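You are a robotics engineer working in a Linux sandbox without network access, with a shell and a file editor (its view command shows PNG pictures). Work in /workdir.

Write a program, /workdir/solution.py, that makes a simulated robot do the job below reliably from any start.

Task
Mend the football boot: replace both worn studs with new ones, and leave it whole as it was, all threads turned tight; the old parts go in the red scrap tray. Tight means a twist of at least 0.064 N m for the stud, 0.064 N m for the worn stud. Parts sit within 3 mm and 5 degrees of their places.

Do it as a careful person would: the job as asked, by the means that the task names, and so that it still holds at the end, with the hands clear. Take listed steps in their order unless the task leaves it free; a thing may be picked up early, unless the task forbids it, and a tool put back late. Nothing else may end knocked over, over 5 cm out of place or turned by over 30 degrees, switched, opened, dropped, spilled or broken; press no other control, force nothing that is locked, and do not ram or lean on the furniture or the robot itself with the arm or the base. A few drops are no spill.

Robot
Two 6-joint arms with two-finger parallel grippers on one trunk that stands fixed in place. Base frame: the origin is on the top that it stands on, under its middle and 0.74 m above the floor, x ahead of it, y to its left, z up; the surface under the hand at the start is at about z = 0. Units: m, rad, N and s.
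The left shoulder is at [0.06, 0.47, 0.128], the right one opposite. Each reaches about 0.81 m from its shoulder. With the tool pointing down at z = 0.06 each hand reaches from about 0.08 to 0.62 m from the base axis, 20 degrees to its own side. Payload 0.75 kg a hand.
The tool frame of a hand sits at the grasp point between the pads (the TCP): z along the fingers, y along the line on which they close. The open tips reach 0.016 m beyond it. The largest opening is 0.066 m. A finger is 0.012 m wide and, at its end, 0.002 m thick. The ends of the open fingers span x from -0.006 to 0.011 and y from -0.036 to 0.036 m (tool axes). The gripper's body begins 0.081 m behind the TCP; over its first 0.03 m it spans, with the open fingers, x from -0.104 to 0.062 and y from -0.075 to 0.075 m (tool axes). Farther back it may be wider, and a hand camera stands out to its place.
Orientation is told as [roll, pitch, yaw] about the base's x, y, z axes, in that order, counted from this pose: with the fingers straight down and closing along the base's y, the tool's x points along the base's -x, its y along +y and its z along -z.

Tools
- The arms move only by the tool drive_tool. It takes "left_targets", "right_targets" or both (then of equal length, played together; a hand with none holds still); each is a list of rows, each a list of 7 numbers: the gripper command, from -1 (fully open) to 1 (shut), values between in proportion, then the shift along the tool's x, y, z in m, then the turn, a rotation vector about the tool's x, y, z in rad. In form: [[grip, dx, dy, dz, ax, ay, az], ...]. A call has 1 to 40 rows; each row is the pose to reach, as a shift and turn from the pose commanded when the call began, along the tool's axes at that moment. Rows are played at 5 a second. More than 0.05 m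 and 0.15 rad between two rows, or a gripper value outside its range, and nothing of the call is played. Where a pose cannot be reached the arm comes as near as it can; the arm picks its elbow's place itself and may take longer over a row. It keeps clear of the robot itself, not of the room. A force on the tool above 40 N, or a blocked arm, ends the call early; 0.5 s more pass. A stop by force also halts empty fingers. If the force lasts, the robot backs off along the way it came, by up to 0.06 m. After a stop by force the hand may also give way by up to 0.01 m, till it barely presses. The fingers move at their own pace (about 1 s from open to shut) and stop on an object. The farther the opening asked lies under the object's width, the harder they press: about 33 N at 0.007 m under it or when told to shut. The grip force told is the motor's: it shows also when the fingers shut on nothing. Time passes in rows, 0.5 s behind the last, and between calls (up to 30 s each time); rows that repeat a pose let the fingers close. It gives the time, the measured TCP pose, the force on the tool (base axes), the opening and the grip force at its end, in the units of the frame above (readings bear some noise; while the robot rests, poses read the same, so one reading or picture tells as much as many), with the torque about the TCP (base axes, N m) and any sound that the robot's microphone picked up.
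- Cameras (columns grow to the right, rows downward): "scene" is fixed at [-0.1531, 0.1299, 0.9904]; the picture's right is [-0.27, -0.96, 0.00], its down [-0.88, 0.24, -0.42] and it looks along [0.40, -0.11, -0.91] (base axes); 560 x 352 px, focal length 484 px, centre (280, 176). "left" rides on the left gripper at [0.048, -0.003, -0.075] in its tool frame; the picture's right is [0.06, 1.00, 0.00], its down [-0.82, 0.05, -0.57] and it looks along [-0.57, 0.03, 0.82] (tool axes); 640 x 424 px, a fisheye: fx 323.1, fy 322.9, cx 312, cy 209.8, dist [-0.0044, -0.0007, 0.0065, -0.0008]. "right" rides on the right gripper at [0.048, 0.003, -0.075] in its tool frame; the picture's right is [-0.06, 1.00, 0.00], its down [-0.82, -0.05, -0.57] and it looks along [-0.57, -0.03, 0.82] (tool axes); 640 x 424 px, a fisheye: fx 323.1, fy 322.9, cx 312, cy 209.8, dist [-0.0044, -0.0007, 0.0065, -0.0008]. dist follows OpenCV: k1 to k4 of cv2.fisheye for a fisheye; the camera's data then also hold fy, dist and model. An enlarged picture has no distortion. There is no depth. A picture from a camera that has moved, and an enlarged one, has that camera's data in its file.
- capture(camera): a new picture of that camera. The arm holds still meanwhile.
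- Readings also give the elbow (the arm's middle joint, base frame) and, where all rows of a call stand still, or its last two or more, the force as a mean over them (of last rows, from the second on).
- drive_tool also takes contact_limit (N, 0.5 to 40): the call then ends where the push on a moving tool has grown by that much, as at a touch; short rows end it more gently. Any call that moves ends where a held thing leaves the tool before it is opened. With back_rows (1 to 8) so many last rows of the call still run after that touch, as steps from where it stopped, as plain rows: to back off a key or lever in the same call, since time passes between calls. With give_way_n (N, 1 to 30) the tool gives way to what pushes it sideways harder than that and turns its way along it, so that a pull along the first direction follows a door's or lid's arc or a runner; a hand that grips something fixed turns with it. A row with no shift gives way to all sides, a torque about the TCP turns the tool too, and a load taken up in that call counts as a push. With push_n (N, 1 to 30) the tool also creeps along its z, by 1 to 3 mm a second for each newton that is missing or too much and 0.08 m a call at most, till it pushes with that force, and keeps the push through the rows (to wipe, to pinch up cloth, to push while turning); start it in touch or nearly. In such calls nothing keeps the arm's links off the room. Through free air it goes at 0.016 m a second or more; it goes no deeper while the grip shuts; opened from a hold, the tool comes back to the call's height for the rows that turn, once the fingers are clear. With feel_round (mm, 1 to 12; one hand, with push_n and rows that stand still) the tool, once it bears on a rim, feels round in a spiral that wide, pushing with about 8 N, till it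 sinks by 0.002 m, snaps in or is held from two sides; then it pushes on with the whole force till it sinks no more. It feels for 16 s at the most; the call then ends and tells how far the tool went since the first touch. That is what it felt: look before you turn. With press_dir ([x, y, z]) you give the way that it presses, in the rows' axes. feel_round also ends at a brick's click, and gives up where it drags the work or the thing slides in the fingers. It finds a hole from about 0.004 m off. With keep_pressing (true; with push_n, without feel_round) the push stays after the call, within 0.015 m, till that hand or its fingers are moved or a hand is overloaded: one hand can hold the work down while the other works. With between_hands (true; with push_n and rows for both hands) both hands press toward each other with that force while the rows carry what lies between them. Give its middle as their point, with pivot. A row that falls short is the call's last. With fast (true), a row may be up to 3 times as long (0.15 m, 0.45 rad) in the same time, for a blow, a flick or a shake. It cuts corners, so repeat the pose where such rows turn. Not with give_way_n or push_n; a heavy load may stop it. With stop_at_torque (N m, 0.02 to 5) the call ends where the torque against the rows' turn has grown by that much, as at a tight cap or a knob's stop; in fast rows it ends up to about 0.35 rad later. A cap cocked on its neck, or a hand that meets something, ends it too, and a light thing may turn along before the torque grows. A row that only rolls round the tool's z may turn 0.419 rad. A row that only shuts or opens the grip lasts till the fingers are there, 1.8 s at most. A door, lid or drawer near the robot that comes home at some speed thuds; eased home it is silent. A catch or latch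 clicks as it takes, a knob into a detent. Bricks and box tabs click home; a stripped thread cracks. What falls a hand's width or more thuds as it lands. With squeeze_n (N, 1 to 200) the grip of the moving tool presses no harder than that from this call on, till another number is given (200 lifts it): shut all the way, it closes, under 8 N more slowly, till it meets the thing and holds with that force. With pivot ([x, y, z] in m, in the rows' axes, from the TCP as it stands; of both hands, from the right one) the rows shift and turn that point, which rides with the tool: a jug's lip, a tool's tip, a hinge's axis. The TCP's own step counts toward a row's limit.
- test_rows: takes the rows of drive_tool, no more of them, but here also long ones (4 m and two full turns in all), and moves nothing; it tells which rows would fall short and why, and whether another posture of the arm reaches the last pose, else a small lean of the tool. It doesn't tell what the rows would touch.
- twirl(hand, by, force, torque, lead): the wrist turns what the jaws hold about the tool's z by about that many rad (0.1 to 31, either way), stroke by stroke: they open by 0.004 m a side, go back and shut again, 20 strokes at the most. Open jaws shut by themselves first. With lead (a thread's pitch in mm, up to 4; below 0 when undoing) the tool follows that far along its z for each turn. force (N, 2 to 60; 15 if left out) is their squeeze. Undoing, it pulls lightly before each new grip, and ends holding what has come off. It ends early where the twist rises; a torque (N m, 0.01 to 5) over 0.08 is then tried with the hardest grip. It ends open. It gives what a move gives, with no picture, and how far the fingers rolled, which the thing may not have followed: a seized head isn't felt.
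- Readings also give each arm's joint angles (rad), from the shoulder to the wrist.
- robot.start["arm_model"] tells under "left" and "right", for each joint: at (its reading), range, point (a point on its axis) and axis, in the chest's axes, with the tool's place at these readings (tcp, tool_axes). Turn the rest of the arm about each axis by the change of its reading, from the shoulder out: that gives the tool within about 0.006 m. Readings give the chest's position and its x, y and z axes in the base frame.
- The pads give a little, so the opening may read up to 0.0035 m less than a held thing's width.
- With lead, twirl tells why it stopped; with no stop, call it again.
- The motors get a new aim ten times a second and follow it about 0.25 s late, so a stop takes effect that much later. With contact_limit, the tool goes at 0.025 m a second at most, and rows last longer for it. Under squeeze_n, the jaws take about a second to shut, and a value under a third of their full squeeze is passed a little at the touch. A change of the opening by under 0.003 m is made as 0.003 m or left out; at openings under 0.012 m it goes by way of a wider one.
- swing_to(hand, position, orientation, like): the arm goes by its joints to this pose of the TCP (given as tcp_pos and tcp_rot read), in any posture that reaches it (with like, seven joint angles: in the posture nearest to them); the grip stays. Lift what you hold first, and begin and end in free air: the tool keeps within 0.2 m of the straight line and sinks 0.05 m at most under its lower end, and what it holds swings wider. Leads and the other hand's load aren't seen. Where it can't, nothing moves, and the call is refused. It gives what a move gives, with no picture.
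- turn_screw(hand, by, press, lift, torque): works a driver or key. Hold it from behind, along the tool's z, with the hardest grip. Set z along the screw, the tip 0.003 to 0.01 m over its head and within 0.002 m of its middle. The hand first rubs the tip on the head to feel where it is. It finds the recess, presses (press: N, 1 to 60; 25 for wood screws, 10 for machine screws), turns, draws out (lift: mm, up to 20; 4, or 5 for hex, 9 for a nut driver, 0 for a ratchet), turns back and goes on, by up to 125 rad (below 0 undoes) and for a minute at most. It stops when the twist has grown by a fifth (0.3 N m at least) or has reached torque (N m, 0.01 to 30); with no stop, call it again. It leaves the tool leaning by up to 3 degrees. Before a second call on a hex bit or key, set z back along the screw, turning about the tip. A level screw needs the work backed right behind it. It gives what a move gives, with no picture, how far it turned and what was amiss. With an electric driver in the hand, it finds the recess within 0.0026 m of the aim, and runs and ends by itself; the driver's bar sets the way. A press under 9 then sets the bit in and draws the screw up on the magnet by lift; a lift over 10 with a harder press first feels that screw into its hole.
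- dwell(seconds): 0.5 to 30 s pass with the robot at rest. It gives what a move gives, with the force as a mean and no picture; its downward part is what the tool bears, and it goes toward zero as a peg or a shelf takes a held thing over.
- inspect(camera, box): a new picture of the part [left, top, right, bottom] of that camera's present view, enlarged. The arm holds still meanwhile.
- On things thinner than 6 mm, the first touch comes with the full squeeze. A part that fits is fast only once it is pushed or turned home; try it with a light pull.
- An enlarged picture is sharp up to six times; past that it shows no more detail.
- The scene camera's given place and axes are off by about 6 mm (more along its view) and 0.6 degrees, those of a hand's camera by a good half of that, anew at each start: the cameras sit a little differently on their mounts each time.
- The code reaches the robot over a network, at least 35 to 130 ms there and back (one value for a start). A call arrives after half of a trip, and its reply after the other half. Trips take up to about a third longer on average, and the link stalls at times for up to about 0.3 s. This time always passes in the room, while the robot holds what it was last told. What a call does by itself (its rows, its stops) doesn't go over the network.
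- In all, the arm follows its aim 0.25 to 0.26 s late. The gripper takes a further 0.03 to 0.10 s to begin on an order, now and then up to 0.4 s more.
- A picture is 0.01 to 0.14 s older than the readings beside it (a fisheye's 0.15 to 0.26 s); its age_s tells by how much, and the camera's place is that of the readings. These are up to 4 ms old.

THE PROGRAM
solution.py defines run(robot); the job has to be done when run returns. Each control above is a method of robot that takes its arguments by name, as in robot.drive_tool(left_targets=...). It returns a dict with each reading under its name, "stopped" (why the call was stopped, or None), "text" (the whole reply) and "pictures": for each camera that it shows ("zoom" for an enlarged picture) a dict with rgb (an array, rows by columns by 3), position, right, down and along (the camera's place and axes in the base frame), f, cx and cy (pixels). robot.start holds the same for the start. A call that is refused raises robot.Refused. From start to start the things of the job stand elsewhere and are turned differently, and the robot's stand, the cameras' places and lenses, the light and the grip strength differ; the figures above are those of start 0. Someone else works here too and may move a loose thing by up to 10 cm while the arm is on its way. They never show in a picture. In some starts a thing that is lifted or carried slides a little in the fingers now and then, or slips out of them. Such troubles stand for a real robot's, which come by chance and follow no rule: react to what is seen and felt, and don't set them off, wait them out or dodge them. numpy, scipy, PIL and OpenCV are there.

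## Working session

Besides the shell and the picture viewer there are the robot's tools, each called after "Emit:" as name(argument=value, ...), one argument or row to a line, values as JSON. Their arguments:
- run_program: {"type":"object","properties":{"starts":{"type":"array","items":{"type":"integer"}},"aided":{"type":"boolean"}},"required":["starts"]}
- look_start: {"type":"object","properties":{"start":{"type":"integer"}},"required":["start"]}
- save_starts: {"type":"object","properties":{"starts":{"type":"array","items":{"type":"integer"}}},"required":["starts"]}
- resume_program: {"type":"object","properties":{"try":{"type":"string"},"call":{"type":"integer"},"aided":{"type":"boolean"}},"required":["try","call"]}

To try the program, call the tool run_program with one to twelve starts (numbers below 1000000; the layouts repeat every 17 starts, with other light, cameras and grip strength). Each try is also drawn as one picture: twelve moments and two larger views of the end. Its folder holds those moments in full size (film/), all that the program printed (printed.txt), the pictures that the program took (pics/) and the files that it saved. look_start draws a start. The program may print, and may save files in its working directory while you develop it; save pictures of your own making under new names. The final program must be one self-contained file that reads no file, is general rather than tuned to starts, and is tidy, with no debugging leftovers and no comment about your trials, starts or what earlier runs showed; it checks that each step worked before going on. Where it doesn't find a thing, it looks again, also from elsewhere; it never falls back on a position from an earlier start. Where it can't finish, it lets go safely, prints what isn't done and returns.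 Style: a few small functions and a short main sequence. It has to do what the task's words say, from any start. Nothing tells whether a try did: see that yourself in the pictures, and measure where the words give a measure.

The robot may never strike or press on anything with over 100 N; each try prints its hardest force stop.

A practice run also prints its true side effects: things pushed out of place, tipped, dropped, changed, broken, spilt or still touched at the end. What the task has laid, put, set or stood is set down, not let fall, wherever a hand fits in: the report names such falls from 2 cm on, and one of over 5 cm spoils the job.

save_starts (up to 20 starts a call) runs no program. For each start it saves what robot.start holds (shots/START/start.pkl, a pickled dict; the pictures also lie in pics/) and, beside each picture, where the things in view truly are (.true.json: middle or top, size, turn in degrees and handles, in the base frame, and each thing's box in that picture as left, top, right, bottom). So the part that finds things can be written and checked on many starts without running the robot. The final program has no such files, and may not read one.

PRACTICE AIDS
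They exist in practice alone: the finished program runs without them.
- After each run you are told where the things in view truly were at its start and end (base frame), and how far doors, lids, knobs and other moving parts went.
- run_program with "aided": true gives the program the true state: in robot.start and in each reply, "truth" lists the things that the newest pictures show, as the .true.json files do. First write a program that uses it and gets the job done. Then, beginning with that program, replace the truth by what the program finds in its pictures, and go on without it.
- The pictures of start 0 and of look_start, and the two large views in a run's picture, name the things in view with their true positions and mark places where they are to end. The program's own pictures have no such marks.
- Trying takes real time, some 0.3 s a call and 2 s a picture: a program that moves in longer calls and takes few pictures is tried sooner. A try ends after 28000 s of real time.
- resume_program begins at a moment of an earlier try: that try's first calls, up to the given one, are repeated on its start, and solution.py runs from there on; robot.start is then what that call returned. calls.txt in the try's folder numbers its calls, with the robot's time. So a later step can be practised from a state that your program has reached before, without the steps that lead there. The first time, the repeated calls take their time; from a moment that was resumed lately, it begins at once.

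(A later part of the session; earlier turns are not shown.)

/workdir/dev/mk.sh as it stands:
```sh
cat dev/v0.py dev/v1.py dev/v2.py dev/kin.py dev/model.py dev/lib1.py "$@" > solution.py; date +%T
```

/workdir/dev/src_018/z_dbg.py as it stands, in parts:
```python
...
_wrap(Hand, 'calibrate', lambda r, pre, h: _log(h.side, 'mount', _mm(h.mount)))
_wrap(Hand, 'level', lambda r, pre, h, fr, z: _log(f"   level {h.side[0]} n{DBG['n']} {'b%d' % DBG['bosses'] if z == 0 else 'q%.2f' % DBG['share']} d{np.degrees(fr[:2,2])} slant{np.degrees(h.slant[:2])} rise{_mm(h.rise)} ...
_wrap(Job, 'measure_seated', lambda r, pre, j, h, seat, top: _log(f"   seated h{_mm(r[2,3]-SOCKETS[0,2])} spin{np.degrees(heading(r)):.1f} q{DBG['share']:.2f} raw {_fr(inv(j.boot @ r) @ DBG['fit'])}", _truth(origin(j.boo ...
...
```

Emit:
run_program(
  starts=[0,1,2,4,5,7,10,12,14,16],
  aided=true,
)

```text
start 0: the program ran to its end; ended at 1267 s after 1037 calls; force stops 0; side effects: none; picture: runs/018_start0/film.png
truly, at the start (base frame, m): football boot middle [0.199, -0.017, 0.074], turned -52.0 degrees; stud middle [0.292, -0.234, 0.037], turned -74.0 degrees; stud middle [0.277, -0.083, 0.154], turned -52.0 degrees; stud middle [0.167, -0.022, 0.154], turned -52.0 degrees; stud middle [0.305, -0.282, 0.037], turned -74.0 degrees; stud middle [0.138, 0.019, 0.154], turned -52.0 degrees; stud middle [0.181, 0.052, 0.154], turned -52.0 degrees; worn stud middle [0.244, -0.109, 0.152], turned -52.0 degrees; worn stud middle [0.212, 0.013, 0.152], turned -52.0 degrees; red scrap tray top [0.323, 0.265, 0.004], turned -69.0 degrees; stud block middle [0.298, -0.258, 0.015], turned -74.0 degrees; red scrap tray middle [0.323, 0.265, 0.013], turned -69.0 degrees
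truly, at the end (base frame, m): football boot middle [0.197, -0.019, 0.074], turned -53.0 degrees; stud middle [0.241, -0.112, 0.154], turned -10.0 degrees; stud middle [0.274, -0.087, 0.154], turned -53.0 degrees; stud middle [0.166, -0.023, 0.154], turned -53.0 degrees; stud middle [0.211, 0.01, 0.154], turned -24.0 degrees; stud middle [0.137, 0.018, 0.154], turned -53.0 degrees; stud middle [0.181, 0.05, 0.154], turned -53.0 degrees; worn stud middle [0.335, 0.253, 0.013], turned -50.0 degrees; worn stud middle [0.318, 0.282, 0.014], turned -39.0 degrees; red scrap tray top [0.323, 0.265, 0.004], turned -69.0 degrees; stud block middle [0.294, -0.262, 0.015], turned -74.0 degrees; red scrap tray middle [0.323, 0.265, 0.013], turned -69.0 degrees
real 1868 s

start 1: the program ran to its end; ended at 1330 s after 1069 calls; force stops 0; side effects: none; picture: runs/018_start1/film.png
truly, at the start (base frame, m): football boot middle [0.239, 0.048, 0.074], turned -77.0 degrees; stud middle [0.172, -0.201, 0.037], turned -124.0 degrees; stud middle [0.282, -0.046, 0.154], turned -77.0 degrees; stud middle [0.209, 0.056, 0.154], turned -77.0 degrees; stud middle [0.145, -0.243, 0.037], turned -124.0 degrees; stud middle [0.2, 0.106, 0.154], turned -77.0 degrees; stud middle [0.252, 0.118, 0.154], turned -77.0 degrees; worn stud middle [0.241, -0.055, 0.152], turned -77.0 degrees; worn stud middle [0.263, 0.069, 0.152], turned -77.0 degrees; red scrap tray top [0.151, 0.268, 0.004], turned -89.0 degrees; stud block middle [0.159, -0.222, 0.015], turned -124.0 degrees; red scrap tray middle [0.151, 0.268, 0.013], turned -89.0 degrees
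truly, at the end (base frame, m): football boot middle [0.239, 0.047, 0.074], turned -78.0 degrees; stud middle [0.263, 0.068, 0.154], turned -61.0 degrees; stud middle [0.281, -0.047, 0.154], turned -78.0 degrees; stud middle [0.208, 0.056, 0.154], turned -78.0 degrees; stud middle [0.24, -0.056, 0.154], turned -64.0 degrees; stud middle [0.2, 0.105, 0.154], turned -78.0 degrees; stud middle [0.252, 0.116, 0.154], turned -78.0 degrees; worn stud middle [0.167, 0.247, 0.013], turned -154.0 degrees; worn stud middle [0.146, 0.293, 0.013], turned -38.0 degrees; red scrap tray top [0.151, 0.268, 0.004], turned -89.0 degrees; red scrap tray middle [0.151, 0.268, 0.013], turned -89.0 degrees; stud block middle [0.157, -0.226, 0.015], turned -124.0 degrees
real 1991 s
[1008 #807] ?? TROUBLE ("the new stud doesn't show clearly",) [('f', ([239.,  46.,  74.]), -78.0, 0), ('w', ([

start 2: the program ran to its end; ended at 1419 s after 1132 calls; force stops 0; side effects: none; picture: runs/018_start2/film.png
truly, at the start (base frame, m): football boot middle [0.206, -0.001, 0.074], turned -61.0 degrees; stud middle [0.244, -0.238, 0.037], turned -91.0 degrees; stud middle [0.273, -0.079, 0.154], turned -61.0 degrees; stud middle [0.174, -0.002, 0.154], turned -61.0 degrees; stud middle [0.244, -0.288, 0.037], turned -91.0 degrees; stud middle [0.151, 0.043, 0.154], turned -61.0 degrees; stud middle [0.198, 0.069, 0.154], turned -61.0 degrees; worn stud middle [0.237, -0.1, 0.152], turned -61.0 degrees; worn stud middle [0.223, 0.026, 0.152], turned -61.0 degrees; red scrap tray top [0.253, 0.235, 0.004], turned -100.0 degrees; stud block middle [0.244, -0.263, 0.015], turned -91.0 degrees; red scrap tray middle [0.253, 0.235, 0.013], turned -100.0 degrees
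truly, at the end (base frame, m): football boot middle [0.206, -0.001, 0.074], turned -62.0 degrees; stud middle [0.223, 0.025, 0.154], turned 40.0 degrees; stud middle [0.272, -0.08, 0.154], turned -62.0 degrees; stud middle [0.174, -0.001, 0.154], turned -62.0 degrees; stud middle [0.235, -0.1, 0.154], turned -18.0 degrees; stud middle [0.152, 0.044, 0.154], turned -62.0 degrees; stud middle [0.2, 0.069, 0.154], turned -62.0 degrees; worn stud middle [0.248, 0.219, 0.013], turned -52.0 degrees; worn stud middle [0.259, 0.256, 0.014], turned -38.0 degrees; red scrap tray top [0.253, 0.235, 0.004], turned -100.0 degrees; stud block middle [0.24, -0.269, 0.015], turned -91.0 degrees; red scrap tray middle [0.253, 0.235, 0.013], turned -100.0 degrees
real 2090 s

start 4: the program ran to its end; ended at 1424 s after 1081 calls; force stops 0; side effects: none; picture: runs/018_start4/film.png
truly, at the start (base frame, m): football boot middle [0.189, -0.016, 0.074], turned -127.0 degrees; stud middle [0.097, -0.222, 0.037], turned -98.0 degrees; stud middle [0.146, -0.109, 0.154], turned -127.0 degrees; stud middle [0.176, 0.013, 0.154], turned -127.0 degrees; stud middle [0.09, -0.272, 0.037], turned -98.0 degrees; stud middle [0.207, 0.052, 0.154], turned -127.0 degrees; stud middle [0.251, 0.02, 0.154], turned -127.0 degrees; worn stud middle [0.112, -0.084, 0.152], turned -127.0 degrees; worn stud middle [0.221, -0.02, 0.152], turned -127.0 degrees; red scrap tray top [0.107, 0.267, 0.004], turned -71.0 degrees; stud block middle [0.093, -0.247, 0.015], turned -98.0 degrees; red scrap tray middle [0.107, 0.267, 0.013], turned -71.0 degrees
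truly, at the end (base frame, m): football boot middle [0.19, -0.02, 0.074], turned -127.0 degrees; stud middle [0.221, -0.025, 0.154], turned 6.0 degrees; stud middle [0.146, -0.113, 0.154], turned -127.0 degrees; stud middle [0.176, 0.009, 0.154], turned -127.0 degrees; stud middle [0.112, -0.088, 0.154], turned -71.0 degrees; stud middle [0.208, 0.048, 0.154], turned -127.0 degrees; stud middle [0.251, 0.015, 0.154], turned -127.0 degrees; worn stud middle [0.11, 0.261, 0.013], turned -132.0 degrees; worn stud middle [0.1, 0.294, 0.013], turned -134.0 degrees; red scrap tray top [0.107, 0.267, 0.004], turned -71.0 degrees; red scrap tray middle [0.107, 0.267, 0.013], turned -71.0 degrees; stud block middle [0.092, -0.252, 0.015], turned -98.0 degrees
real 2094 s

start 5: the program ran to its end; ended at 1402 s after 1145 calls; force stops 0; side effects: none; picture: runs/018_start5/film.png
truly, at the start (base frame, m): football boot middle [0.216, -0.001, 0.074], turned -116.0 degrees; stud middle [0.333, -0.236, 0.037], turned -84.0 degrees; stud middle [0.191, -0.101, 0.154], turned -116.0 degrees; stud middle [0.197, 0.024, 0.154], turned -116.0 degrees; stud middle [0.338, -0.285, 0.037], turned -84.0 degrees; stud middle [0.221, 0.068, 0.154], turned -116.0 degrees; stud middle [0.269, 0.045, 0.154], turned -116.0 degrees; worn stud middle [0.153, -0.083, 0.152], turned -116.0 degrees; worn stud middle [0.247, 0.0, 0.152], turned -116.0 degrees; red scrap tray top [0.298, 0.235, 0.004], turned -62.0 degrees; red scrap tray middle [0.298, 0.235, 0.013], turned -62.0 degrees; stud block middle [0.336, -0.26, 0.015], turned -84.0 degrees
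truly, at the end (base frame, m): football boot middle [0.216, -0.001, 0.074], turned -116.0 degrees; stud middle [0.248, 0.0, 0.154], turned -13.0 degrees; stud middle [0.191, -0.101, 0.154], turned -116.0 degrees; stud middle [0.197, 0.025, 0.154], turned -116.0 degrees; stud middle [0.153, -0.083, 0.154], turned 1.0 degrees; stud middle [0.221, 0.069, 0.154], turned -116.0 degrees; stud middle [0.27, 0.045, 0.154], turned -116.0 degrees; worn stud middle [0.304, 0.217, 0.013], turned -128.0 degrees; worn stud middle [0.285, 0.258, 0.013], turned -118.0 degrees; red scrap tray top [0.298, 0.235, 0.004], turned -62.0 degrees; stud block middle [0.333, -0.264, 0.015], turned -86.0 degrees; red scrap tray middle [0.298, 0.235, 0.013], turned -62.0 degrees
real 2028 s

start 7: the program ran to its end; ended at 1248 s after 1035 calls; force stops 0; side effects: none; picture: runs/018_start7/film.png
truly, at the start (base frame, m): football boot middle [0.198, 0.079, 0.074], turned -48.0 degrees; stud middle [0.296, -0.151, 0.037], turned -79.0 degrees; stud middle [0.281, 0.018, 0.154], turned -48.0 degrees; stud middle [0.167, 0.071, 0.154], turned -48.0 degrees; stud middle [0.306, -0.2, 0.037], turned -79.0 degrees; stud middle [0.136, 0.11, 0.154], turned -48.0 degrees; stud middle [0.176, 0.146, 0.154], turned -48.0 degrees; worn stud middle [0.25, -0.01, 0.152], turned -48.0 degrees; worn stud middle [0.209, 0.109, 0.152], turned -48.0 degrees; red scrap tray top [0.334, 0.328, 0.004], turned -81.0 degrees; red scrap tray middle [0.334, 0.328, 0.013], turned -81.0 degrees; stud block middle [0.301, -0.175, 0.015], turned -79.0 degrees
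truly, at the end (base frame, m): football boot middle [0.199, 0.079, 0.074], turned -48.0 degrees; stud middle [0.21, 0.109, 0.154], turned -125.0 degrees; stud middle [0.282, 0.018, 0.154], turned -48.0 degrees; stud middle [0.168, 0.072, 0.154], turned -48.0 degrees; stud middle [0.25, -0.01, 0.154], turned -5.0 degrees; stud middle [0.136, 0.111, 0.154], turned -48.0 degrees; stud middle [0.176, 0.147, 0.154], turned -48.0 degrees; worn stud middle [0.339, 0.312, 0.014], turned -21.0 degrees; worn stud middle [0.334, 0.35, 0.014], turned -21.0 degrees; red scrap tray top [0.334, 0.328, 0.004], turned -81.0 degrees; red scrap tray middle [0.334, 0.328, 0.013], turned -81.0 degrees; stud block middle [0.299, -0.179, 0.015], turned -80.0 degrees
real 1768 s

start 10: the program ran to its end; ended at 1298 s after 1005 calls; force stops 0; side effects: none; picture: runs/018_start10/film.png
truly, at the start (base frame, m): football boot middle [0.202, 0.068, 0.074], turned -69.0 degrees; stud middle [0.261, -0.181, 0.037], turned -105.0 degrees; stud middle [0.257, -0.019, 0.154], turned -69.0 degrees; stud middle [0.171, 0.073, 0.154], turned -69.0 degrees; stud middle [0.248, -0.23, 0.037], turned -105.0 degrees; stud middle [0.155, 0.12, 0.154], turned -69.0 degrees; stud middle [0.205, 0.139, 0.154], turned -69.0 degrees; worn stud middle [0.218, -0.033, 0.152], turned -69.0 degrees; worn stud middle [0.223, 0.092, 0.152], turned -69.0 degrees; red scrap tray top [0.29, 0.316, 0.004], turned -83.0 degrees; red scrap tray middle [0.29, 0.316, 0.013], turned -83.0 degrees; stud block middle [0.254, -0.205, 0.015], turned -105.0 degrees
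truly, at the end (base frame, m): football boot middle [0.202, 0.071, 0.074], turned -69.0 degrees; stud middle [0.222, 0.095, 0.154], turned -56.0 degrees; stud middle [0.258, -0.016, 0.154], turned -69.0 degrees; stud middle [0.17, 0.074, 0.154], turned -69.0 degrees; stud middle [0.219, -0.031, 0.154], turned -54.0 degrees; stud middle [0.154, 0.122, 0.154], turned -69.0 degrees; stud middle [0.204, 0.141, 0.154], turned -69.0 degrees; worn stud middle [0.3, 0.295, 0.014], turned -23.0 degrees; worn stud middle [0.29, 0.333, 0.013], turned -14.0 degrees; red scrap tray top [0.29, 0.316, 0.004], turned -83.0 degrees; red scrap tray middle [0.29, 0.316, 0.013], turned -83.0 degrees; stud block middle [0.252, -0.21, 0.015], turned -105.0 degrees
real 1885 s

start 12: the program ran to its end; ended at 1397 s after 1135 calls; force stops 0; side effects: none; picture: runs/018_start12/film.png
truly, at the start (base frame, m): football boot middle [0.148, 0.069, 0.074], turned -96.0 degrees; stud middle [0.235, -0.184, 0.037], turned -94.0 degrees; stud middle [0.159, -0.033, 0.154], turned -96.0 degrees; stud middle [0.122, 0.087, 0.154], turned -96.0 degrees; stud middle [0.232, -0.234, 0.037], turned -94.0 degrees; stud middle [0.129, 0.137, 0.154], turned -96.0 degrees; stud middle [0.183, 0.131, 0.154], turned -96.0 degrees; worn stud middle [0.117, -0.029, 0.152], turned -96.0 degrees; worn stud middle [0.178, 0.081, 0.152], turned -96.0 degrees; red scrap tray top [0.19, 0.335, 0.004], turned -111.0 degrees; red scrap tray middle [0.19, 0.335, 0.013], turned -111.0 degrees; stud block middle [0.234, -0.209, 0.015], turned -94.0 degrees
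truly, at the end (base frame, m): football boot middle [0.147, 0.071, 0.074], turned -96.0 degrees; stud middle [0.177, 0.083, 0.154], turned -113.0 degrees; stud middle [0.157, -0.032, 0.154], turned -96.0 degrees; stud middle [0.121, 0.089, 0.154], turned -96.0 degrees; stud middle [0.116, -0.027, 0.154], turned -22.0 degrees; stud middle [0.128, 0.138, 0.154], turned -96.0 degrees; stud middle [0.182, 0.132, 0.154], turned -96.0 degrees; worn stud middle [0.177, 0.321, 0.013], turned -17.0 degrees; worn stud middle [0.192, 0.351, 0.013], turned -44.0 degrees; red scrap tray top [0.19, 0.335, 0.004], turned -111.0 degrees; red scrap tray middle [0.19, 0.335, 0.013], turned -111.0 degrees; stud block middle [0.233, -0.213, 0.015], turned -95.0 degrees
real 2103 s

start 14: the program ran to its end; ended at 1030 s after 812 calls; force stops 0; side effects: none; picture: runs/018_start14/film.png
truly, at the start (base frame, m): football boot middle [0.263, 0.032, 0.074], turned -141.0 degrees; stud middle [0.19, -0.166, 0.037], turned -106.0 degrees; stud middle [0.198, -0.048, 0.154], turned -141.0 degrees; stud middle [0.256, 0.063, 0.154], turned -141.0 degrees; stud middle [0.176, -0.214, 0.037], turned -106.0 degrees; stud middle [0.296, 0.094, 0.154], turned -141.0 degrees; stud middle [0.331, 0.052, 0.154], turned -141.0 degrees; worn stud middle [0.171, -0.016, 0.152], turned -141.0 degrees; worn stud middle [0.292, 0.02, 0.152], turned -141.0 degrees; red scrap tray top [0.153, 0.25, 0.004], turned -106.0 degrees; stud block middle [0.183, -0.19, 0.015], turned -106.0 degrees; red scrap tray middle [0.153, 0.25, 0.013], turned -106.0 degrees
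truly, at the end (base frame, m): football boot middle [0.263, 0.033, 0.074], turned -140.0 degrees; stud middle [0.188, -0.171, 0.037], turned -106.0 degrees; stud middle [0.198, -0.048, 0.154], turned -140.0 degrees; stud middle [0.256, 0.064, 0.154], turned -140.0 degrees; stud middle [0.172, -0.016, 0.154], turned -7.0 degrees; stud middle [0.296, 0.094, 0.154], turned -140.0 degrees; stud middle [0.331, 0.052, 0.154], turned -140.0 degrees; worn stud middle [0.15, 0.234, 0.013], turned -140.0 degrees; worn stud middle [0.287, 0.021, 0.157], turned -146.0 degrees; red scrap tray top [0.153, 0.25, 0.004], turned -106.0 degrees; stud block middle [0.182, -0.195, 0.015], turned -106.0 degrees; red scrap tray middle [0.153, 0.25, 0.013], turned -106.0 degrees
 r
  File "solution.py", line 702, in measure_seated
    raise Trouble("no stud shows in the socket")
<run_path>.Trouble: no stud shows in the socket

real 1479 s
[964 #761] ?? TROUBLE ('no stud shows in the socket',) [('f', ([263.,  33.,  74.]), -140.0, 0), ('w', ([150., 
[985 #777] ?? TROUBLE ('no stud shows in the socket',) [('f', ([263.,  33.,  74.]), -140.0, 0), ('w', ([150., 
[1004 #792] ?? TROUBLE ('no stud shows in the socket',) [('f', ([263.,  33.,  74.]), -140.0, 0), ('w', ([150.,
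[1024 #807] ?? TROUBLE ('no stud shows in the socket',) [('f', ([263.,  33.,  74.]), -140.0, 0), ('w', ([150.,

start 16: the program ran to its end; ended at 359 s after 287 calls; force stops 0; side effects: fb worn0 was dropped, not set down; picture: runs/018_start16/film.png
truly, at the start (base frame, m): football boot middle [0.371, 0.052, 0.074], turned -65.0 degrees; stud middle [0.288, -0.186, 0.037], turned -76.0 degrees; stud middle [0.432, -0.031, 0.154], turned -65.0 degrees; stud middle [0.339, 0.054, 0.154], turned -65.0 degrees; stud middle [0.3, -0.235, 0.037], turned -76.0 degrees; stud middle [0.32, 0.1, 0.154], turned -65.0 degrees; stud middle [0.369, 0.123, 0.154], turned -65.0 degrees; worn stud middle [0.394, -0.048, 0.152], turned -65.0 degrees; worn stud middle [0.39, 0.077, 0.152], turned -65.0 degrees; red scrap tray top [0.315, 0.336, 0.004], turned -110.0 degrees; stud block middle [0.294, -0.211, 0.015], turned -76.0 degrees; red scrap tray middle [0.315, 0.336, 0.013], turned -110.0 degrees
truly, at the end (base frame, m): football boot middle [0.371, 0.052, 0.074], turned -65.0 degrees; stud middle [0.288, -0.186, 0.037], turned -76.0 degrees; stud middle [0.433, -0.03, 0.154], turned -65.0 degrees; stud middle [0.339, 0.054, 0.154], turned -65.0 degrees; stud middle [0.3, -0.235, 0.037], turned -76.0 degrees; stud middle [0.32, 0.1, 0.154], turned -65.0 degrees; stud middle [0.369, 0.123, 0.154], turned -65.0 degrees; worn stud middle [0.137, -0.071, -0.009], turned -3.0 degrees; worn stud middle [0.39, 0.078, 0.152], turned -65.0 degrees; red scrap tray top [0.315, 0.336, 0.004], turned -110.0 degrees; red scrap tray middle [0.315, 0.336, 0.013], turned -110.0 degrees; stud block middle [0.294, -0.211, 0.015], turned -76.0 degrees
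^
  File "solution.py", line 765, in begin_turning
    raise Trouble("the stud isn't in its socket")
<run_path>.Trouble: the stud isn't in its socket

real 495 s
[198 #159] ?? TROUBLE ('the right hand shut on nothing',) [('f', ([371.,  52.,  74.]), -65.0, 0), ('w', ([394.
[336 #267] ?? TROUBLE ('the right hand shut on nothing',) [('f', ([371.,  52.,  74.]), -65.0, 0), ('w', ([ 109
[347 #276] ?? TROUBLE ("the stud isn't in its socket",) [('f', ([371.,  52.,  74.]), -65.0, 0), ('w', ([124., 
[354 #283] ?? TROUBLE ("the stud isn't in its socket",) [('f', ([371.,  52.,  74.]), -65.0, 0), ('w', ([133.,
```

```bash
cd /workdir; cp -r src /workdir/dev/src_018; awk -F'[][ ]' '$2>10' runs/018_start16/log.txt | cut -c1-215 | sed 's/tool in it//' | head -75
```

```text
[13 #12] right mount [ 2.3 -1.1 -0.1]
[13 #13]    find_boot [384.  54.   0.] ax[0. 0.] yaw-64.5
[18 #16]    find_boot [362.  64.   0.] ax[0. 0.] yaw-69.0
[18 #16]    level r n258 b6 d[ 3.6 -3.7] slant[-3.7 -3.6] rise-3.8 -> [371.2  52.2] -66.9 |  [ 61.6 -22.4 276.7] ax[-4.5 18.3] yaw93.8
[18 #16]    sockets nwwnnn
[18 #16] == begin loosen
[22 #19]    find_boot [368.  50.   0.] ax[0. 0.] yaw-67.5
[22 #19]    level r n274 b6 d[0.2 0.1] slant[-3.6 -3.8] rise-5.3 -> [371.   51.3] -67.2 |  [ 50.  -33.8 267.8] ax[-9.3 14.5] yaw91.9
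[22 #19]    sockets nwwnnn
[28 #24]    level r n181 b5 d[-0.5 -0. ] slant[-3.6 -3.2] rise-4.4 -> [373.5  52.7] -67.5 |  [102.6 -23.2 215.9] ax[-2.2  2.7] yaw60.1
[30 #26]    seated h0.6 spin60.0 q0.79 raw [ 0.1  0.2 -0.2] ax[-0.4 -0.1] yaw0.0 [('w', ([394., -48., 152.]), -65.0, 0)]
[34 #29]    level r n88 b3 d[0.1 0.7] slant[-2.9 -3.3] rise-4.8 -> [374.3  54.3] -67.8 |  [102.1 -22.8 192.5] ax[-1.1  1.5] yaw120.1
[36 #31]    seated h-0.0 spin120.1 q0.83 raw [ 0.2 -0.  -0.5] ax[-1.1  0. ] yaw0.0 [('w', ([394., -48., 152.]), -65.0, 0)]
[37 #32]    settle 1 its err [1.  1.  0.1] [-1.1  0.6 -0.2] F[-1.8, -0.9, 0.3] slack-1.5
[38 #34]    level r n74 b2 d[-0. -0.] slant[-2.9 -3.3] rise-4.6 -> [374.3  54.2] -67.8 |  [101.4 -22.2 186.3] ax[-0.8  0.9] yaw120.3
[40 #36]    settle 2 its err [-0.6 -0.2 -1.2] [-0.2  0.4 -0.1] F[-0.2, 0.1, 0.9] slack5.1
[42 #38]    level r n67 b2 d[ 0.  -0.1] slant[-3.  -3.3] rise-4.4 -> [374.1  54.2] -67.8 |  [101.2 -20.1 172.4] ax[0.1 0.3] yaw120.4
[55 #48]    stroke 10 calls f25 op12.0/12.0 twist -0.00/0.01 F[0.7, 0.4, -0.2]/[-4.3, -5.4, -4.0] end err [ 0.5 -0.2  0.1] 
[62 #52]    stroke 4 calls f25 op12.0/12.0 twist 0.01/-0.01 F[1.0, 1.2, 2.5]/[-1.5, -1.3, 0.5] end err [ 1.8 -0.3  0.6] 
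[75 #62]    stroke 10 calls f25 op12.0/12.0 twist 0.01/0.04 F[-1.3, -1.3, -0.9]/[-0.3, -1.3, 2.0] end err [ 0.   0.3 -1.3] 
[76 #64]    level r n70 b2 d[ 0.  -0.1] slant[-3.1 -3.3] rise-4.7 -> [374.3  54.1] -68.0 |  [101.1 -21.1 170. ] ax[0.  0.1] yaw120.5
[77 #66]    seated h0.7 spin119.9 q0.88 raw [ 0.2 -0.  -0.5] ax[-0.9  0.2] yaw-0.0 [('w', ([394., -48., 153.]), -65.0, 0)]
[85 #70]    stroke 4 calls f25 op12.0/12.0 twist 0.04/0.03 F[2.1, 2.0, 5.5]/[-0.4, -1.4, -0.9] end err [ 0.4 -0.2 -3.9] 
[93 #75]    stroke 5 calls f25 op12.0/12.1 twist -0.01/0.04 F[-2.2, -1.9, -0.5]/[-1.0, -2.0, 2.2] end err [ 0.9 -0.4  1.1] 
[106 #85]    stroke 10 calls f25 op12.0/12.0 twist 0.01/0.03 F[1.8, 2.7, 8.9]/[-1.2, 0.4, 9.7] end err [1.8 0.2 2.4] 
[107 #87]    level r n67 b2 d[ 0.  -0.1] slant[-3.3 -3.3] rise-4.4 -> [374.3  54.1] -68.1 |  [100.4 -22.4 168.1] ax[ 0.2 -0. ] yaw120.3
[108 #89]    seated h1.6 spin119.3 q0.90 raw [ 0.2  0.  -0.4] ax[-0.9  0.2] yaw0.0 [('w', ([394., -48., 154.]), -66.0, 0)]
[122 #99]    stroke 10 calls f12 op12.4/12.4 twist 0.04/0.00 F[-0.5, -0.2, -0.6]/[1.0, 1.8, 5.7] end err [ 2.  -0.4 -6.5] 
[131 #105]    stroke 6 calls f12 op12.4/12.4 twist 0.01/0.02 F[1.7, 3.0, 4.4]/[-1.8, -2.4, 1.3] end err [0.  1.4 7.6] 
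[144 #114]    stroke 9 calls f12 op12.4/12.4 twist -0.04/0.03 F[0.0, -0.8, 1.2]/[-4.5, -6.0, -0.6] end err [ 0.2 -0.4 -6.6] 
[145 #116]    level r n73 b2 d[-0. -0.] slant[-3.3 -3.3] rise-4.5 -> [374.5  54. ] -68.0 |  [100.3 -21.2 177. ] ax[0.2 0.5] yaw119.8
[146 #118]    seated h2.4 spin118.4 q0.88 raw [ 0.2  0.  -0.4] ax[-0.8  0.3] yaw-0.0 [('w', ([394., -48., 155.]), -67.0, 0)]
[160 #128]    stroke 10 calls f12 op12.4/12.4 twist 0.01/-0.01 F[1.9, 3.4, -0.3]/[0.1, 0.1, 0.8] end err [ 2.3  1.6 -3.3] 
[173 #138]    stroke 10 calls f12 op12.4/12.4 twist 0.02/0.06 F[-0.9, -0.5, 0.4]/[-3.0, -3.0, -0.8] end err [-1.3  0.5 -4.7] 
[186 #148]    stroke 10 calls f12 op12.4/12.4 twist -0.00/0.05 F[-2.3, -2.3, -1.6]/[1.7, 1.4, 5.6] end err [ 0.4 -0.3  3.3] 
[188 #150]    level r n76 b2 d[ 0.  -0.1] slant[-3.3 -3.3] rise-4.6 -> [374.3  54.1] -68.0 |  [100.7 -21.  168.2] ax[ 0.2 -0.2] yaw118.5
[189 #152]    seated h3.1 spin117.7 q0.91 raw [ 0.2  0.1 -0.3] ax[-0.9  0.3] yaw-0.0 [('w', ([394., -48., 156.]), -67.0, 0)]
[198 #159] ?? TROUBLE ('the right hand shut on nothing',) [('f', ([371.,  52.,  74.]), -65.0, 0), ('w', ([394., -48., 156.]), -67.0, 0), ('w', ([390.,  77., 152.]), -65.0, 0), ('s', ([ 294., -211.,   15.]), -76.0, 0
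[205 #164] == begin loosen
[209 #168]    find_boot [366.  52.   0.] ax[0. 0.] yaw-67.5
[209 #168]    level r n277 b6 d[ 0.4 -0.3] slant[-3.7 -3.8] rise-5.6 -> [370.7  51.3] -67.0 |  [ 54.5 -33.2 283.5] ax[-10.   15.8] yaw90.9
[209 #168]    sockets nwwnnn
[215 #173]    level r n173 b5 d[-0.7 -0. ] slant[-3.7 -3.1] rise-4.2 -> [373.5  52.7] -67.5 |  [102.5 -23.5 215.1] ax[-1.8  2.5] yaw60.4
[216 #175]    seated h4.0 spin57.8 q0.82 raw [ 0.1  0.2 -0.3] ax[-0.2 -0.1] yaw-0.0 [('w', ([394., -48., 156.]), -67.0, 0)]
[220 #178]    level r n99 b3 d[0.1 0.8] slant[-2.9 -3.2] rise-4.8 -> [374.4  54. ] -67.7 |  [102.5 -22.2 193.2] ax[-1.3  1.4] yaw117.8
[222 #180]    seated h3.2 spin117.8 q0.84 raw [ 0.1  0.  -0.2] ax[-1. -0.] yaw0.0 [('w', ([394., -48., 156.]), -67.0, 0)]
[225 #183]    level r n96 b3 d[ 0. -0.] slant[-2.9 -3.2] rise-4.6 -> [374.2  54. ] -67.7 |  [101.5 -22.2 190.1] ax[-0.7  0.9] yaw118.0
[227 #186]    level r n72 b2 d[-0. -0.] slant[-2.9 -3.2] rise-4.3 -> [374.   54.2] -67.8 |  [100.4 -20.3 174.4] ax[-0.4  0.4] yaw117.9
[237 #192]    stroke 6 calls f12 op12.4/12.4 twist -0.03/0.05 F[-2.8, -4.6, -0.6]/[-5.6, -6.5, 1.8] end err [ 1.2 -0.5  2. ] 
[246 #198]    stroke 6 calls f12 op12.4/12.4 twist -0.01/0.02 F[3.0, 2.9, 2.8]/[-4.2, -4.4, -0.2] end err [-1.9  0.3 -1.8] 
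[256 #206]    !! drive_tool stopped in row 7 (right hand): the held thing left the tool; the commanded pose is now the measured one ['stopped in row 7 (right hand): the held thing left the tool; the commanded pose i
[260 #208]    stroke 10 calls f12 op12.8/0.0 twist 0.01/-0.03 F[-2.8, -4.4, -8.2]/[1.4, 1.7, 1.4] end err [  0.4   1.4 -10.9] 
[261 #210]    level r n74 b2 d[-0.  0.] slant[-2.9 -3.2] rise-4.4 -> [373.8  54.2] -67.7 |  [102.2 -21.7 183.2] ax[-0.4  1. ] yaw117.7
[262 #212]    seated h3.9 spin145.1 q0.84 raw [ 0.2 -0.1 -0.5] ax[-1.   0.4] yaw0.0 [('w', ([394., -48., 156.]), -100.0, 0)]
[275 #221]    stroke 9 calls f12 op12.4/12.4 twist -0.01/0.00 F[-2.7, -4.3, -0.1]/[-3.2, -4.9, 0.6] end err [ 0.1 -1.5  0.8] 
[289 #231]    stroke 10 calls f12 op12.4/12.4 twist 0.04/-0.01 F[5.1, 5.4, 1.1]/[6.2, 7.7, 1.7] end err [ 2.3  2.4 -3. ] 
[300 #238]    stroke 7 calls f12 op12.4/12.4 twist 0.01/0.00 F[-1.8, -1.7, 1.6]/[-3.1, -5.3, 0.7] end err [-0.4  0.2  2.9] 
[301 #240]    level r n87 b3 d[ 0.  -0.2] slant[-3.1 -3.2] rise-5.1 -> [374.3  54.3] -67.9 |  [101.3 -21.  169.3] ax[ 0.4 -0.3] yaw145.5
[302 #242]    seated h4.8 spin144.9 q0.89 raw [ 0.6 -0.  -1.3] ax[-0.9  0.5] yaw0.0 [('w', ([395., -48., 157.]), -100.0, 0)]
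[316 #252]    stroke 10 calls f12 op12.4/12.4 twist 0.00/0.00 F[1.6, 1.7, 0.4]/[-0.6, -1.2, -0.8] end err [0.2 1.4 0.8] 
[326 #260]    !! drive_tool stopped in row 7 (right hand): the held thing left the tool; the commanded pose is now the measured one ['heard: thud', 'stopped in row 7 (right hand): the held thing left the tool; the c
[329 #262]    stroke 10 calls f12 op17.4/0.0 twist -0.01/-0.01 F[2.9, 3.4, 1.4]/[0.5, -0.1, -0.1] end err [ 0.3  0.8 13.9] 
[336 #267] ?? TROUBLE ('the right hand shut on nothing',) [('f', ([371.,  52.,  74.]), -65.0, 0), ('w', ([ 109., -102.,   -9.]), -1.0, 2), ('w', ([390.,  78., 152.]), -65.0, 0), ('s', ([ 294., -211.,   15.]), -76.0,
[342 #272] == begin loosen
[347 #276]    find_boot [366.  52.   0.] ax[0. 0.] yaw-67.5
[347 #276]    level r n273 b6 d[ 0.6 -0.5] slant[-3.7 -3.8] rise-5.2 -> [371.2  51.4] -66.7 |  [ 52.6 -34.7 282.6] ax[-9.5 15.7] yaw90.9
[347 #276]    sockets n.wnnn
[347 #276] ?? TROUBLE ("the stud isn't in its socket",) [('f', ([371.,  52.,  74.]), -65.0, 0), ('w', ([124., -84.,  -9.]), -2.0, 2), ('w', ([390.,  78., 152.]), -65.0, 0), ('r', ([315., 336.,  13.]), -110.0, 0), ('
[352 #280] == begin loosen
[354 #283]    find_boot [368.  50.   0.] ax[0. 0.] yaw-67.5
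[354 #283]    level r n271 b6 d[-0.  0.] slant[-3.7 -3.8] rise-5.4 -> [371.4  51.2] -66.8 |  [ 53.2 -36.1 279.3] ax[-9.9 14.7] yaw91.1
[354 #283]    sockets n.wnnn
[354 #283] ?? TROUBLE ("the stud isn't in its socket",) [('f', ([371.,  52.,  74.]), -65.0, 0), ('w', ([133., -82.,  -9.]), -2.0, 5), ('w', ([390.,  78., 152.]), -65.0, 0), ('r', ([315., 336.,  13.]), -110.0, 0), ('
[359 #287] Traceback (most recent call last):
<run_path>.Trouble: the stud isn't in its socket
```

```bash
cd /workdir; awk -F'[][ ]' '$2>880 && $2<990' runs/018_start14/log.txt | cut -c1-215 | sed 's/tool in it//' ; echo; awk -F'[][ ]' '$2>985 && $2<1035' runs/018_start1/log.txt | cut -c1-200
```

```text
[883 #697]    stroke 4 calls f12 op12.5/12.5 twist 0.02/0.01 F[1.1, -1.4, -0.5]/[2.4, -1.8, 0.5] end err [0.3 0.1 0.8] 
[891 #702]    stroke 5 calls f12 op12.5/12.5 twist -0.01/-0.01 F[0.2, -1.5, 0.3]/[1.8, -1.7, -0.1] end err [ 0.8  0.1 -2.9] 
[892 #704]    level l n215 b5 d[ 0. -0.] slant[-0.2  1.1] rise-1.4 -> [261.8  30.6] -139.3 |  [-14.3  27.9 175. ] ax[ 0.1 -0. ] yaw-3.2
[894 #706]    seated h4.1 spin-3.9 q0.93 raw [-0.2  0.   0.4] ax[-0.2  0. ] yaw0.0 [('w', ([292.,  20., 156.]), -144.0, 0)]
[903 #712]    stroke 6 calls f12 op12.5/12.5 twist 0.05/0.02 F[2.3, -4.2, 0.2]/[3.4, -5.6, 0.1] end err [-0.8 -1.1  0.5] 
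[916 #722]    stroke 10 calls f12 op12.5/12.5 twist -0.01/0.03 F[-0.6, 1.0, 1.8]/[-1.0, 2.0, 3.7] end err [-0.9 -0.  -0.3] 
[923 #726]    stroke 4 calls f12 op12.5/12.5 twist -0.00/0.04 F[0.0, 1.3, 0.7]/[-0.2, 2.1, 1.1] end err [-1.   0.4 -0.5] 
[924 #728]    level l n218 b5 d[ 0. -0.] slant[-0.2  1.1] rise-1.4 -> [261.7  30.4] -139.3 |  [-15.7  28.8 173.5] ax[-0.3  0.1] yaw-3.7
[926 #730]    seated h5.0 spin-5.2 q0.93 raw [-0.1  0.5  0.2] ax[-0.2 -0. ] yaw-0.0 [('w', ([292.,  20., 157.]), -146.0, 0)]
[939 #740]    stroke 10 calls f12 op12.5/12.5 twist 0.01/-0.01 F[0.5, -1.1, 0.5]/[3.0, -3.9, 1.4] end err [-1.3  0.3  0. ] 
[952 #750]    stroke 10 calls f12 op12.5/12.5 twist -0.01/0.01 F[1.1, -2.4, -0.2]/[1.1, -1.5, -0.1] end err [-1.3 -0.9 -0. ] 
[962 #757]    stroke 7 calls f12 op12.5/12.5 twist 0.01/-0.01 F[1.4, -2.0, 0.0]/[0.2, 0.0, -0.9] end err [ 1.7  1.1 -2.4] 
[963 #759]    level l n206 b5 d[-0. -0.] slant[-0.2  1.1] rise-1.2 -> [262.   30.7] -139.2 |  [-12.3  27.7 176.2] ax[0.2 0.3] yaw-5.0
[964 #761]    stud fit failed, share 0.15
[964 #761] ?? TROUBLE ('no stud shows in the socket',) [('f', ([263.,  33.,  74.]), -140.0, 0), ('w', ([150., 234.,  13.]), -140.0, 34), ('w', ([287.,  21., 157.]), -146.0, 0), ('s', ([ 182., -195.,   15.]), -106.0,
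[971 #766] == begin loosen
[976 #770]    find_boot [262.  32.   0.] ax[0. 0.] yaw-138.0
[976 #770]    level l n315 b6 d[0.1 0.4] slant[0.2 1. ] rise-1.6 -> [262.6  31.6] -138.8 |  [ 28.9  -4.5 274.1] ax[0.3 1.4] yaw89.3
[976 #770]    sockets nnwnnn
[983 #775]    level l n227 b5 d[-0.1 -0.5] slant[-0.3  1. ] rise-0.9 -> [262.   30.4] -139.1 |  [-15.8  27.6 213.5] ax[0.4 0.1] yaw0.1
[985 #777]    stud fit failed, share 0.10
[985 #777] ?? TROUBLE ('no stud shows in the socket',) [('f', ([263.,  33.,  74.]), -140.0, 0), ('w', ([150., 234.,  13.]), -140.0, 34), ('w', ([287.,  21., 157.]), -146.0, 0), ('s', ([ 182., -195.,   15.]), -106.0,

[990 #795]    find_boot [238.  46.   0.] ax[0. 0.] yaw-78.0
[990 #795]    level r n299 b6 d[0.6 0.2] slant[0.6 0.9] rise-1.1 -> [241.7  47.1] -78.5 | tool in it [ 46.5 -11.  285.1] ax[-4.9  4.5] yaw93.7
[990 #795]    sockets nn.nnn
[990 #795] == begin fetch
[996 #798]    find_block [ 150.5 -215.2    0. ] ax[0. 0.] yaw56.7
[1002 #802]    find_block [ 161.5 -220.7    0. ] ax[0. 0.] yaw56.3
[1002 #802]    spares [([ 174.2, -199.7])]
[1007 #805]    settle 2 its err [-0.8  0.1  0.2] [-0.2  0.2 -0.1] F[-0.1, 0.2, 1.3] slack55.9
[1008 #807]    stud fit failed, share 0.44
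[1008 #807] ?? TROUBLE ("the new stud doesn't show clearly",) [('f', ([239.,  46.,  74.]), -78.0, 0), ('w', ([167., 247.,  13.]), -154.0, 34), ('w', ([146., 293.,  13.]), -38.0, 33), ('s', ([ 159., -2
[1022 #816]    find_boot [238.  48.   0.] ax[0. 0.] yaw-78.0
[1022 #816]    level r n309 b6 d[ 0.1 -0.1] slant[0.5 0.8] rise-1.1 -> [241.7  47.2] -78.5 | tool in it [ 45.5 -12.7 295.6] ax[-6.8  4.9] yaw90.6
[1022 #816]    sockets nn.nnn
[1022 #816] == begin fetch
[1028 #819]    find_block [ 149.8 -215.2    0. ] ax[0. 0.] yaw56.3
[1033 #823]    find_block [ 162.3 -220.5    0. ] ax[0. 0.] yaw56.3
[1033 #823]    spares [([ 174.6, -200. ])]
```

```bash
cd /workdir && cat src/mk.sh && wc -l src/*.py && cat src/a_base.py
```

```text
cd /workdir; cat src/a_base.py src/b_see.py src/c_hand.py src/d_job.py "$@" > solution.py; python3 -c "import solution"; date +%T
  112 src/a_base.py
  291 src/b_see.py
  231 src/c_hand.py
  303 src/d_job.py
   70 src/z_dbg.py
 1007 total
"""Mends a football boot: the worn studs go into the scrap tray, new ones are screwed in tight.

The boot stands sole up. The left hand serves the tray, the right hand serves the block of
new studs, and the hand that is nearer to a socket does the turning there. The arms' readings
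are too rough for such small parts, so each hand corrects them by what its own camera sees.
"""
import cv2
import numpy as np
from numpy.linalg import inv, norm
from scipy.optimize import least_squares
from scipy.spatial.transform import Rotation

# The boot's frame lies on the table, with x towards the heel. Each socket sits in a white boss.
SOLE = 0.148
SOCKETS = np.array([[0.101, 0.021, SOLE], [0.101, -0.021, SOLE], [-0.015, 0.028, SOLE],
                    [-0.015, -0.028, SOLE], [-0.065, 0.028, SOLE], [-0.065, -0.026, SOLE]])
BOSS_RADIUS, BOSS_HEIGHT = 0.013, 0.0056
BOOT_SPINE, BOOT_RADIUS = 0.085, 0.05
BLOCK_SIZE = np.array([0.11, 0.07, 0.03])
TRAY_SIZE = np.array([0.11, 0.09, 0.025])
TRAY_FLOOR = 0.004

# A stud's frame lies under its flange, with z along its axis and x through a face of its hexagon.
NEW, WORN = 0.018, 0.0145  # how high each kind stands
SHANK = 0.005
PITCH = 0.0008
FACE = np.pi / 3

PADS = 0.0115  # how far beyond the TCP the fingertips hold a stud
TRANSIT = 0.23  # the height at which a hand clears everything, also with a stud in it
GAPE = 0.024  # the opening that fits round a stud
STROKE = 2 * FACE
TILTS = np.radians([0, 20, 30, 40])
WALL_AHEAD, WALL_LEFT = 0.52, 0.485  # how far the gripper and the elbow may go

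X, Y, Z = np.eye(3)


class Trouble(Exception):
    """A step could not be done."""


# ---------------------------------------------------------------- geometry

def turn_between(first, second):
    """The rotation vector, in base axes, that takes one pose's axes to another's."""
    return Rotation.from_matrix(second[:3, :3] @ first[:3, :3].T).as_rotvec()


def pose(place=(0, 0, 0), turn=(0, 0, 0)):
    """The 4 x 4 pose, or stack of poses, with this place and rotation vector."""
    result = np.tile(np.eye(4), np.broadcast(place, turn).shape[:-1] + (1, 1))
    result[..., :3, :3] = Rotation.from_rotvec(turn).as_matrix()
    result[..., :3, 3] = place
    return result


def moved(frame, shift=(0, 0, 0), turn=(0, 0, 0), pivot=None):
    """The frame turned about a pivot (its own origin if none is given), then shifted."""
    pivot = frame[:3, 3] if pivot is None else pivot
    return pose(pivot + shift, turn) @ pose(-pivot) @ frame


def placed(frame, points):
    """Points of a frame, or of each of a stack of frames, in the frame's parent."""
    return points @ np.swapaxes(frame[..., :3, :3], -1, -2) + frame[..., None, :3, 3]


def origin(frame):
    return frame[:3, 3]


def unit(vectors):
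    return vectors / (norm(vectors, axis=-1, keepdims=True) + 1e-12)


def heading(frame):
    return np.arctan2(-frame[0, 1], frame[1, 1])


def wrap(angle, period=2 * np.pi):
    return (angle + period / 2) % period - period / 2


def grasp(tilt=0):
    """The tool's pose in the frame of a stud that it holds, with the camera on the -x side and
    the wrist tilted that way. The fingertips stay clear of the flange."""
    lean = np.sin(tilt)
    return pose((0.009 + 0.003 * lean) * Z, (np.pi - tilt) * Y) @ pose([-0.006 * lean, 0, -PADS])


def mouth(index):
    """The frame, in the boot's, of a stud that stands loose on a socket."""
    return pose(SOCKETS[index] + SHANK * Z)


def raised(seat):
    return seat[2, 3] - SOLE


def grid(*axes):
    """All combinations of these coordinates, one to a row."""
    return np.stack(np.meshgrid(*axes, indexing="ij"), -1).reshape(-1, len(axes))


def circle(radius, height, count):
    """Points on a level circle about the z axis, and their outward directions."""
    angles = np.arange(count) * 2 * np.pi / count
    outward = np.stack([np.cos(angles), np.sin(angles), 0 * angles], 1)
    return radius * outward + height * Z, outward
```

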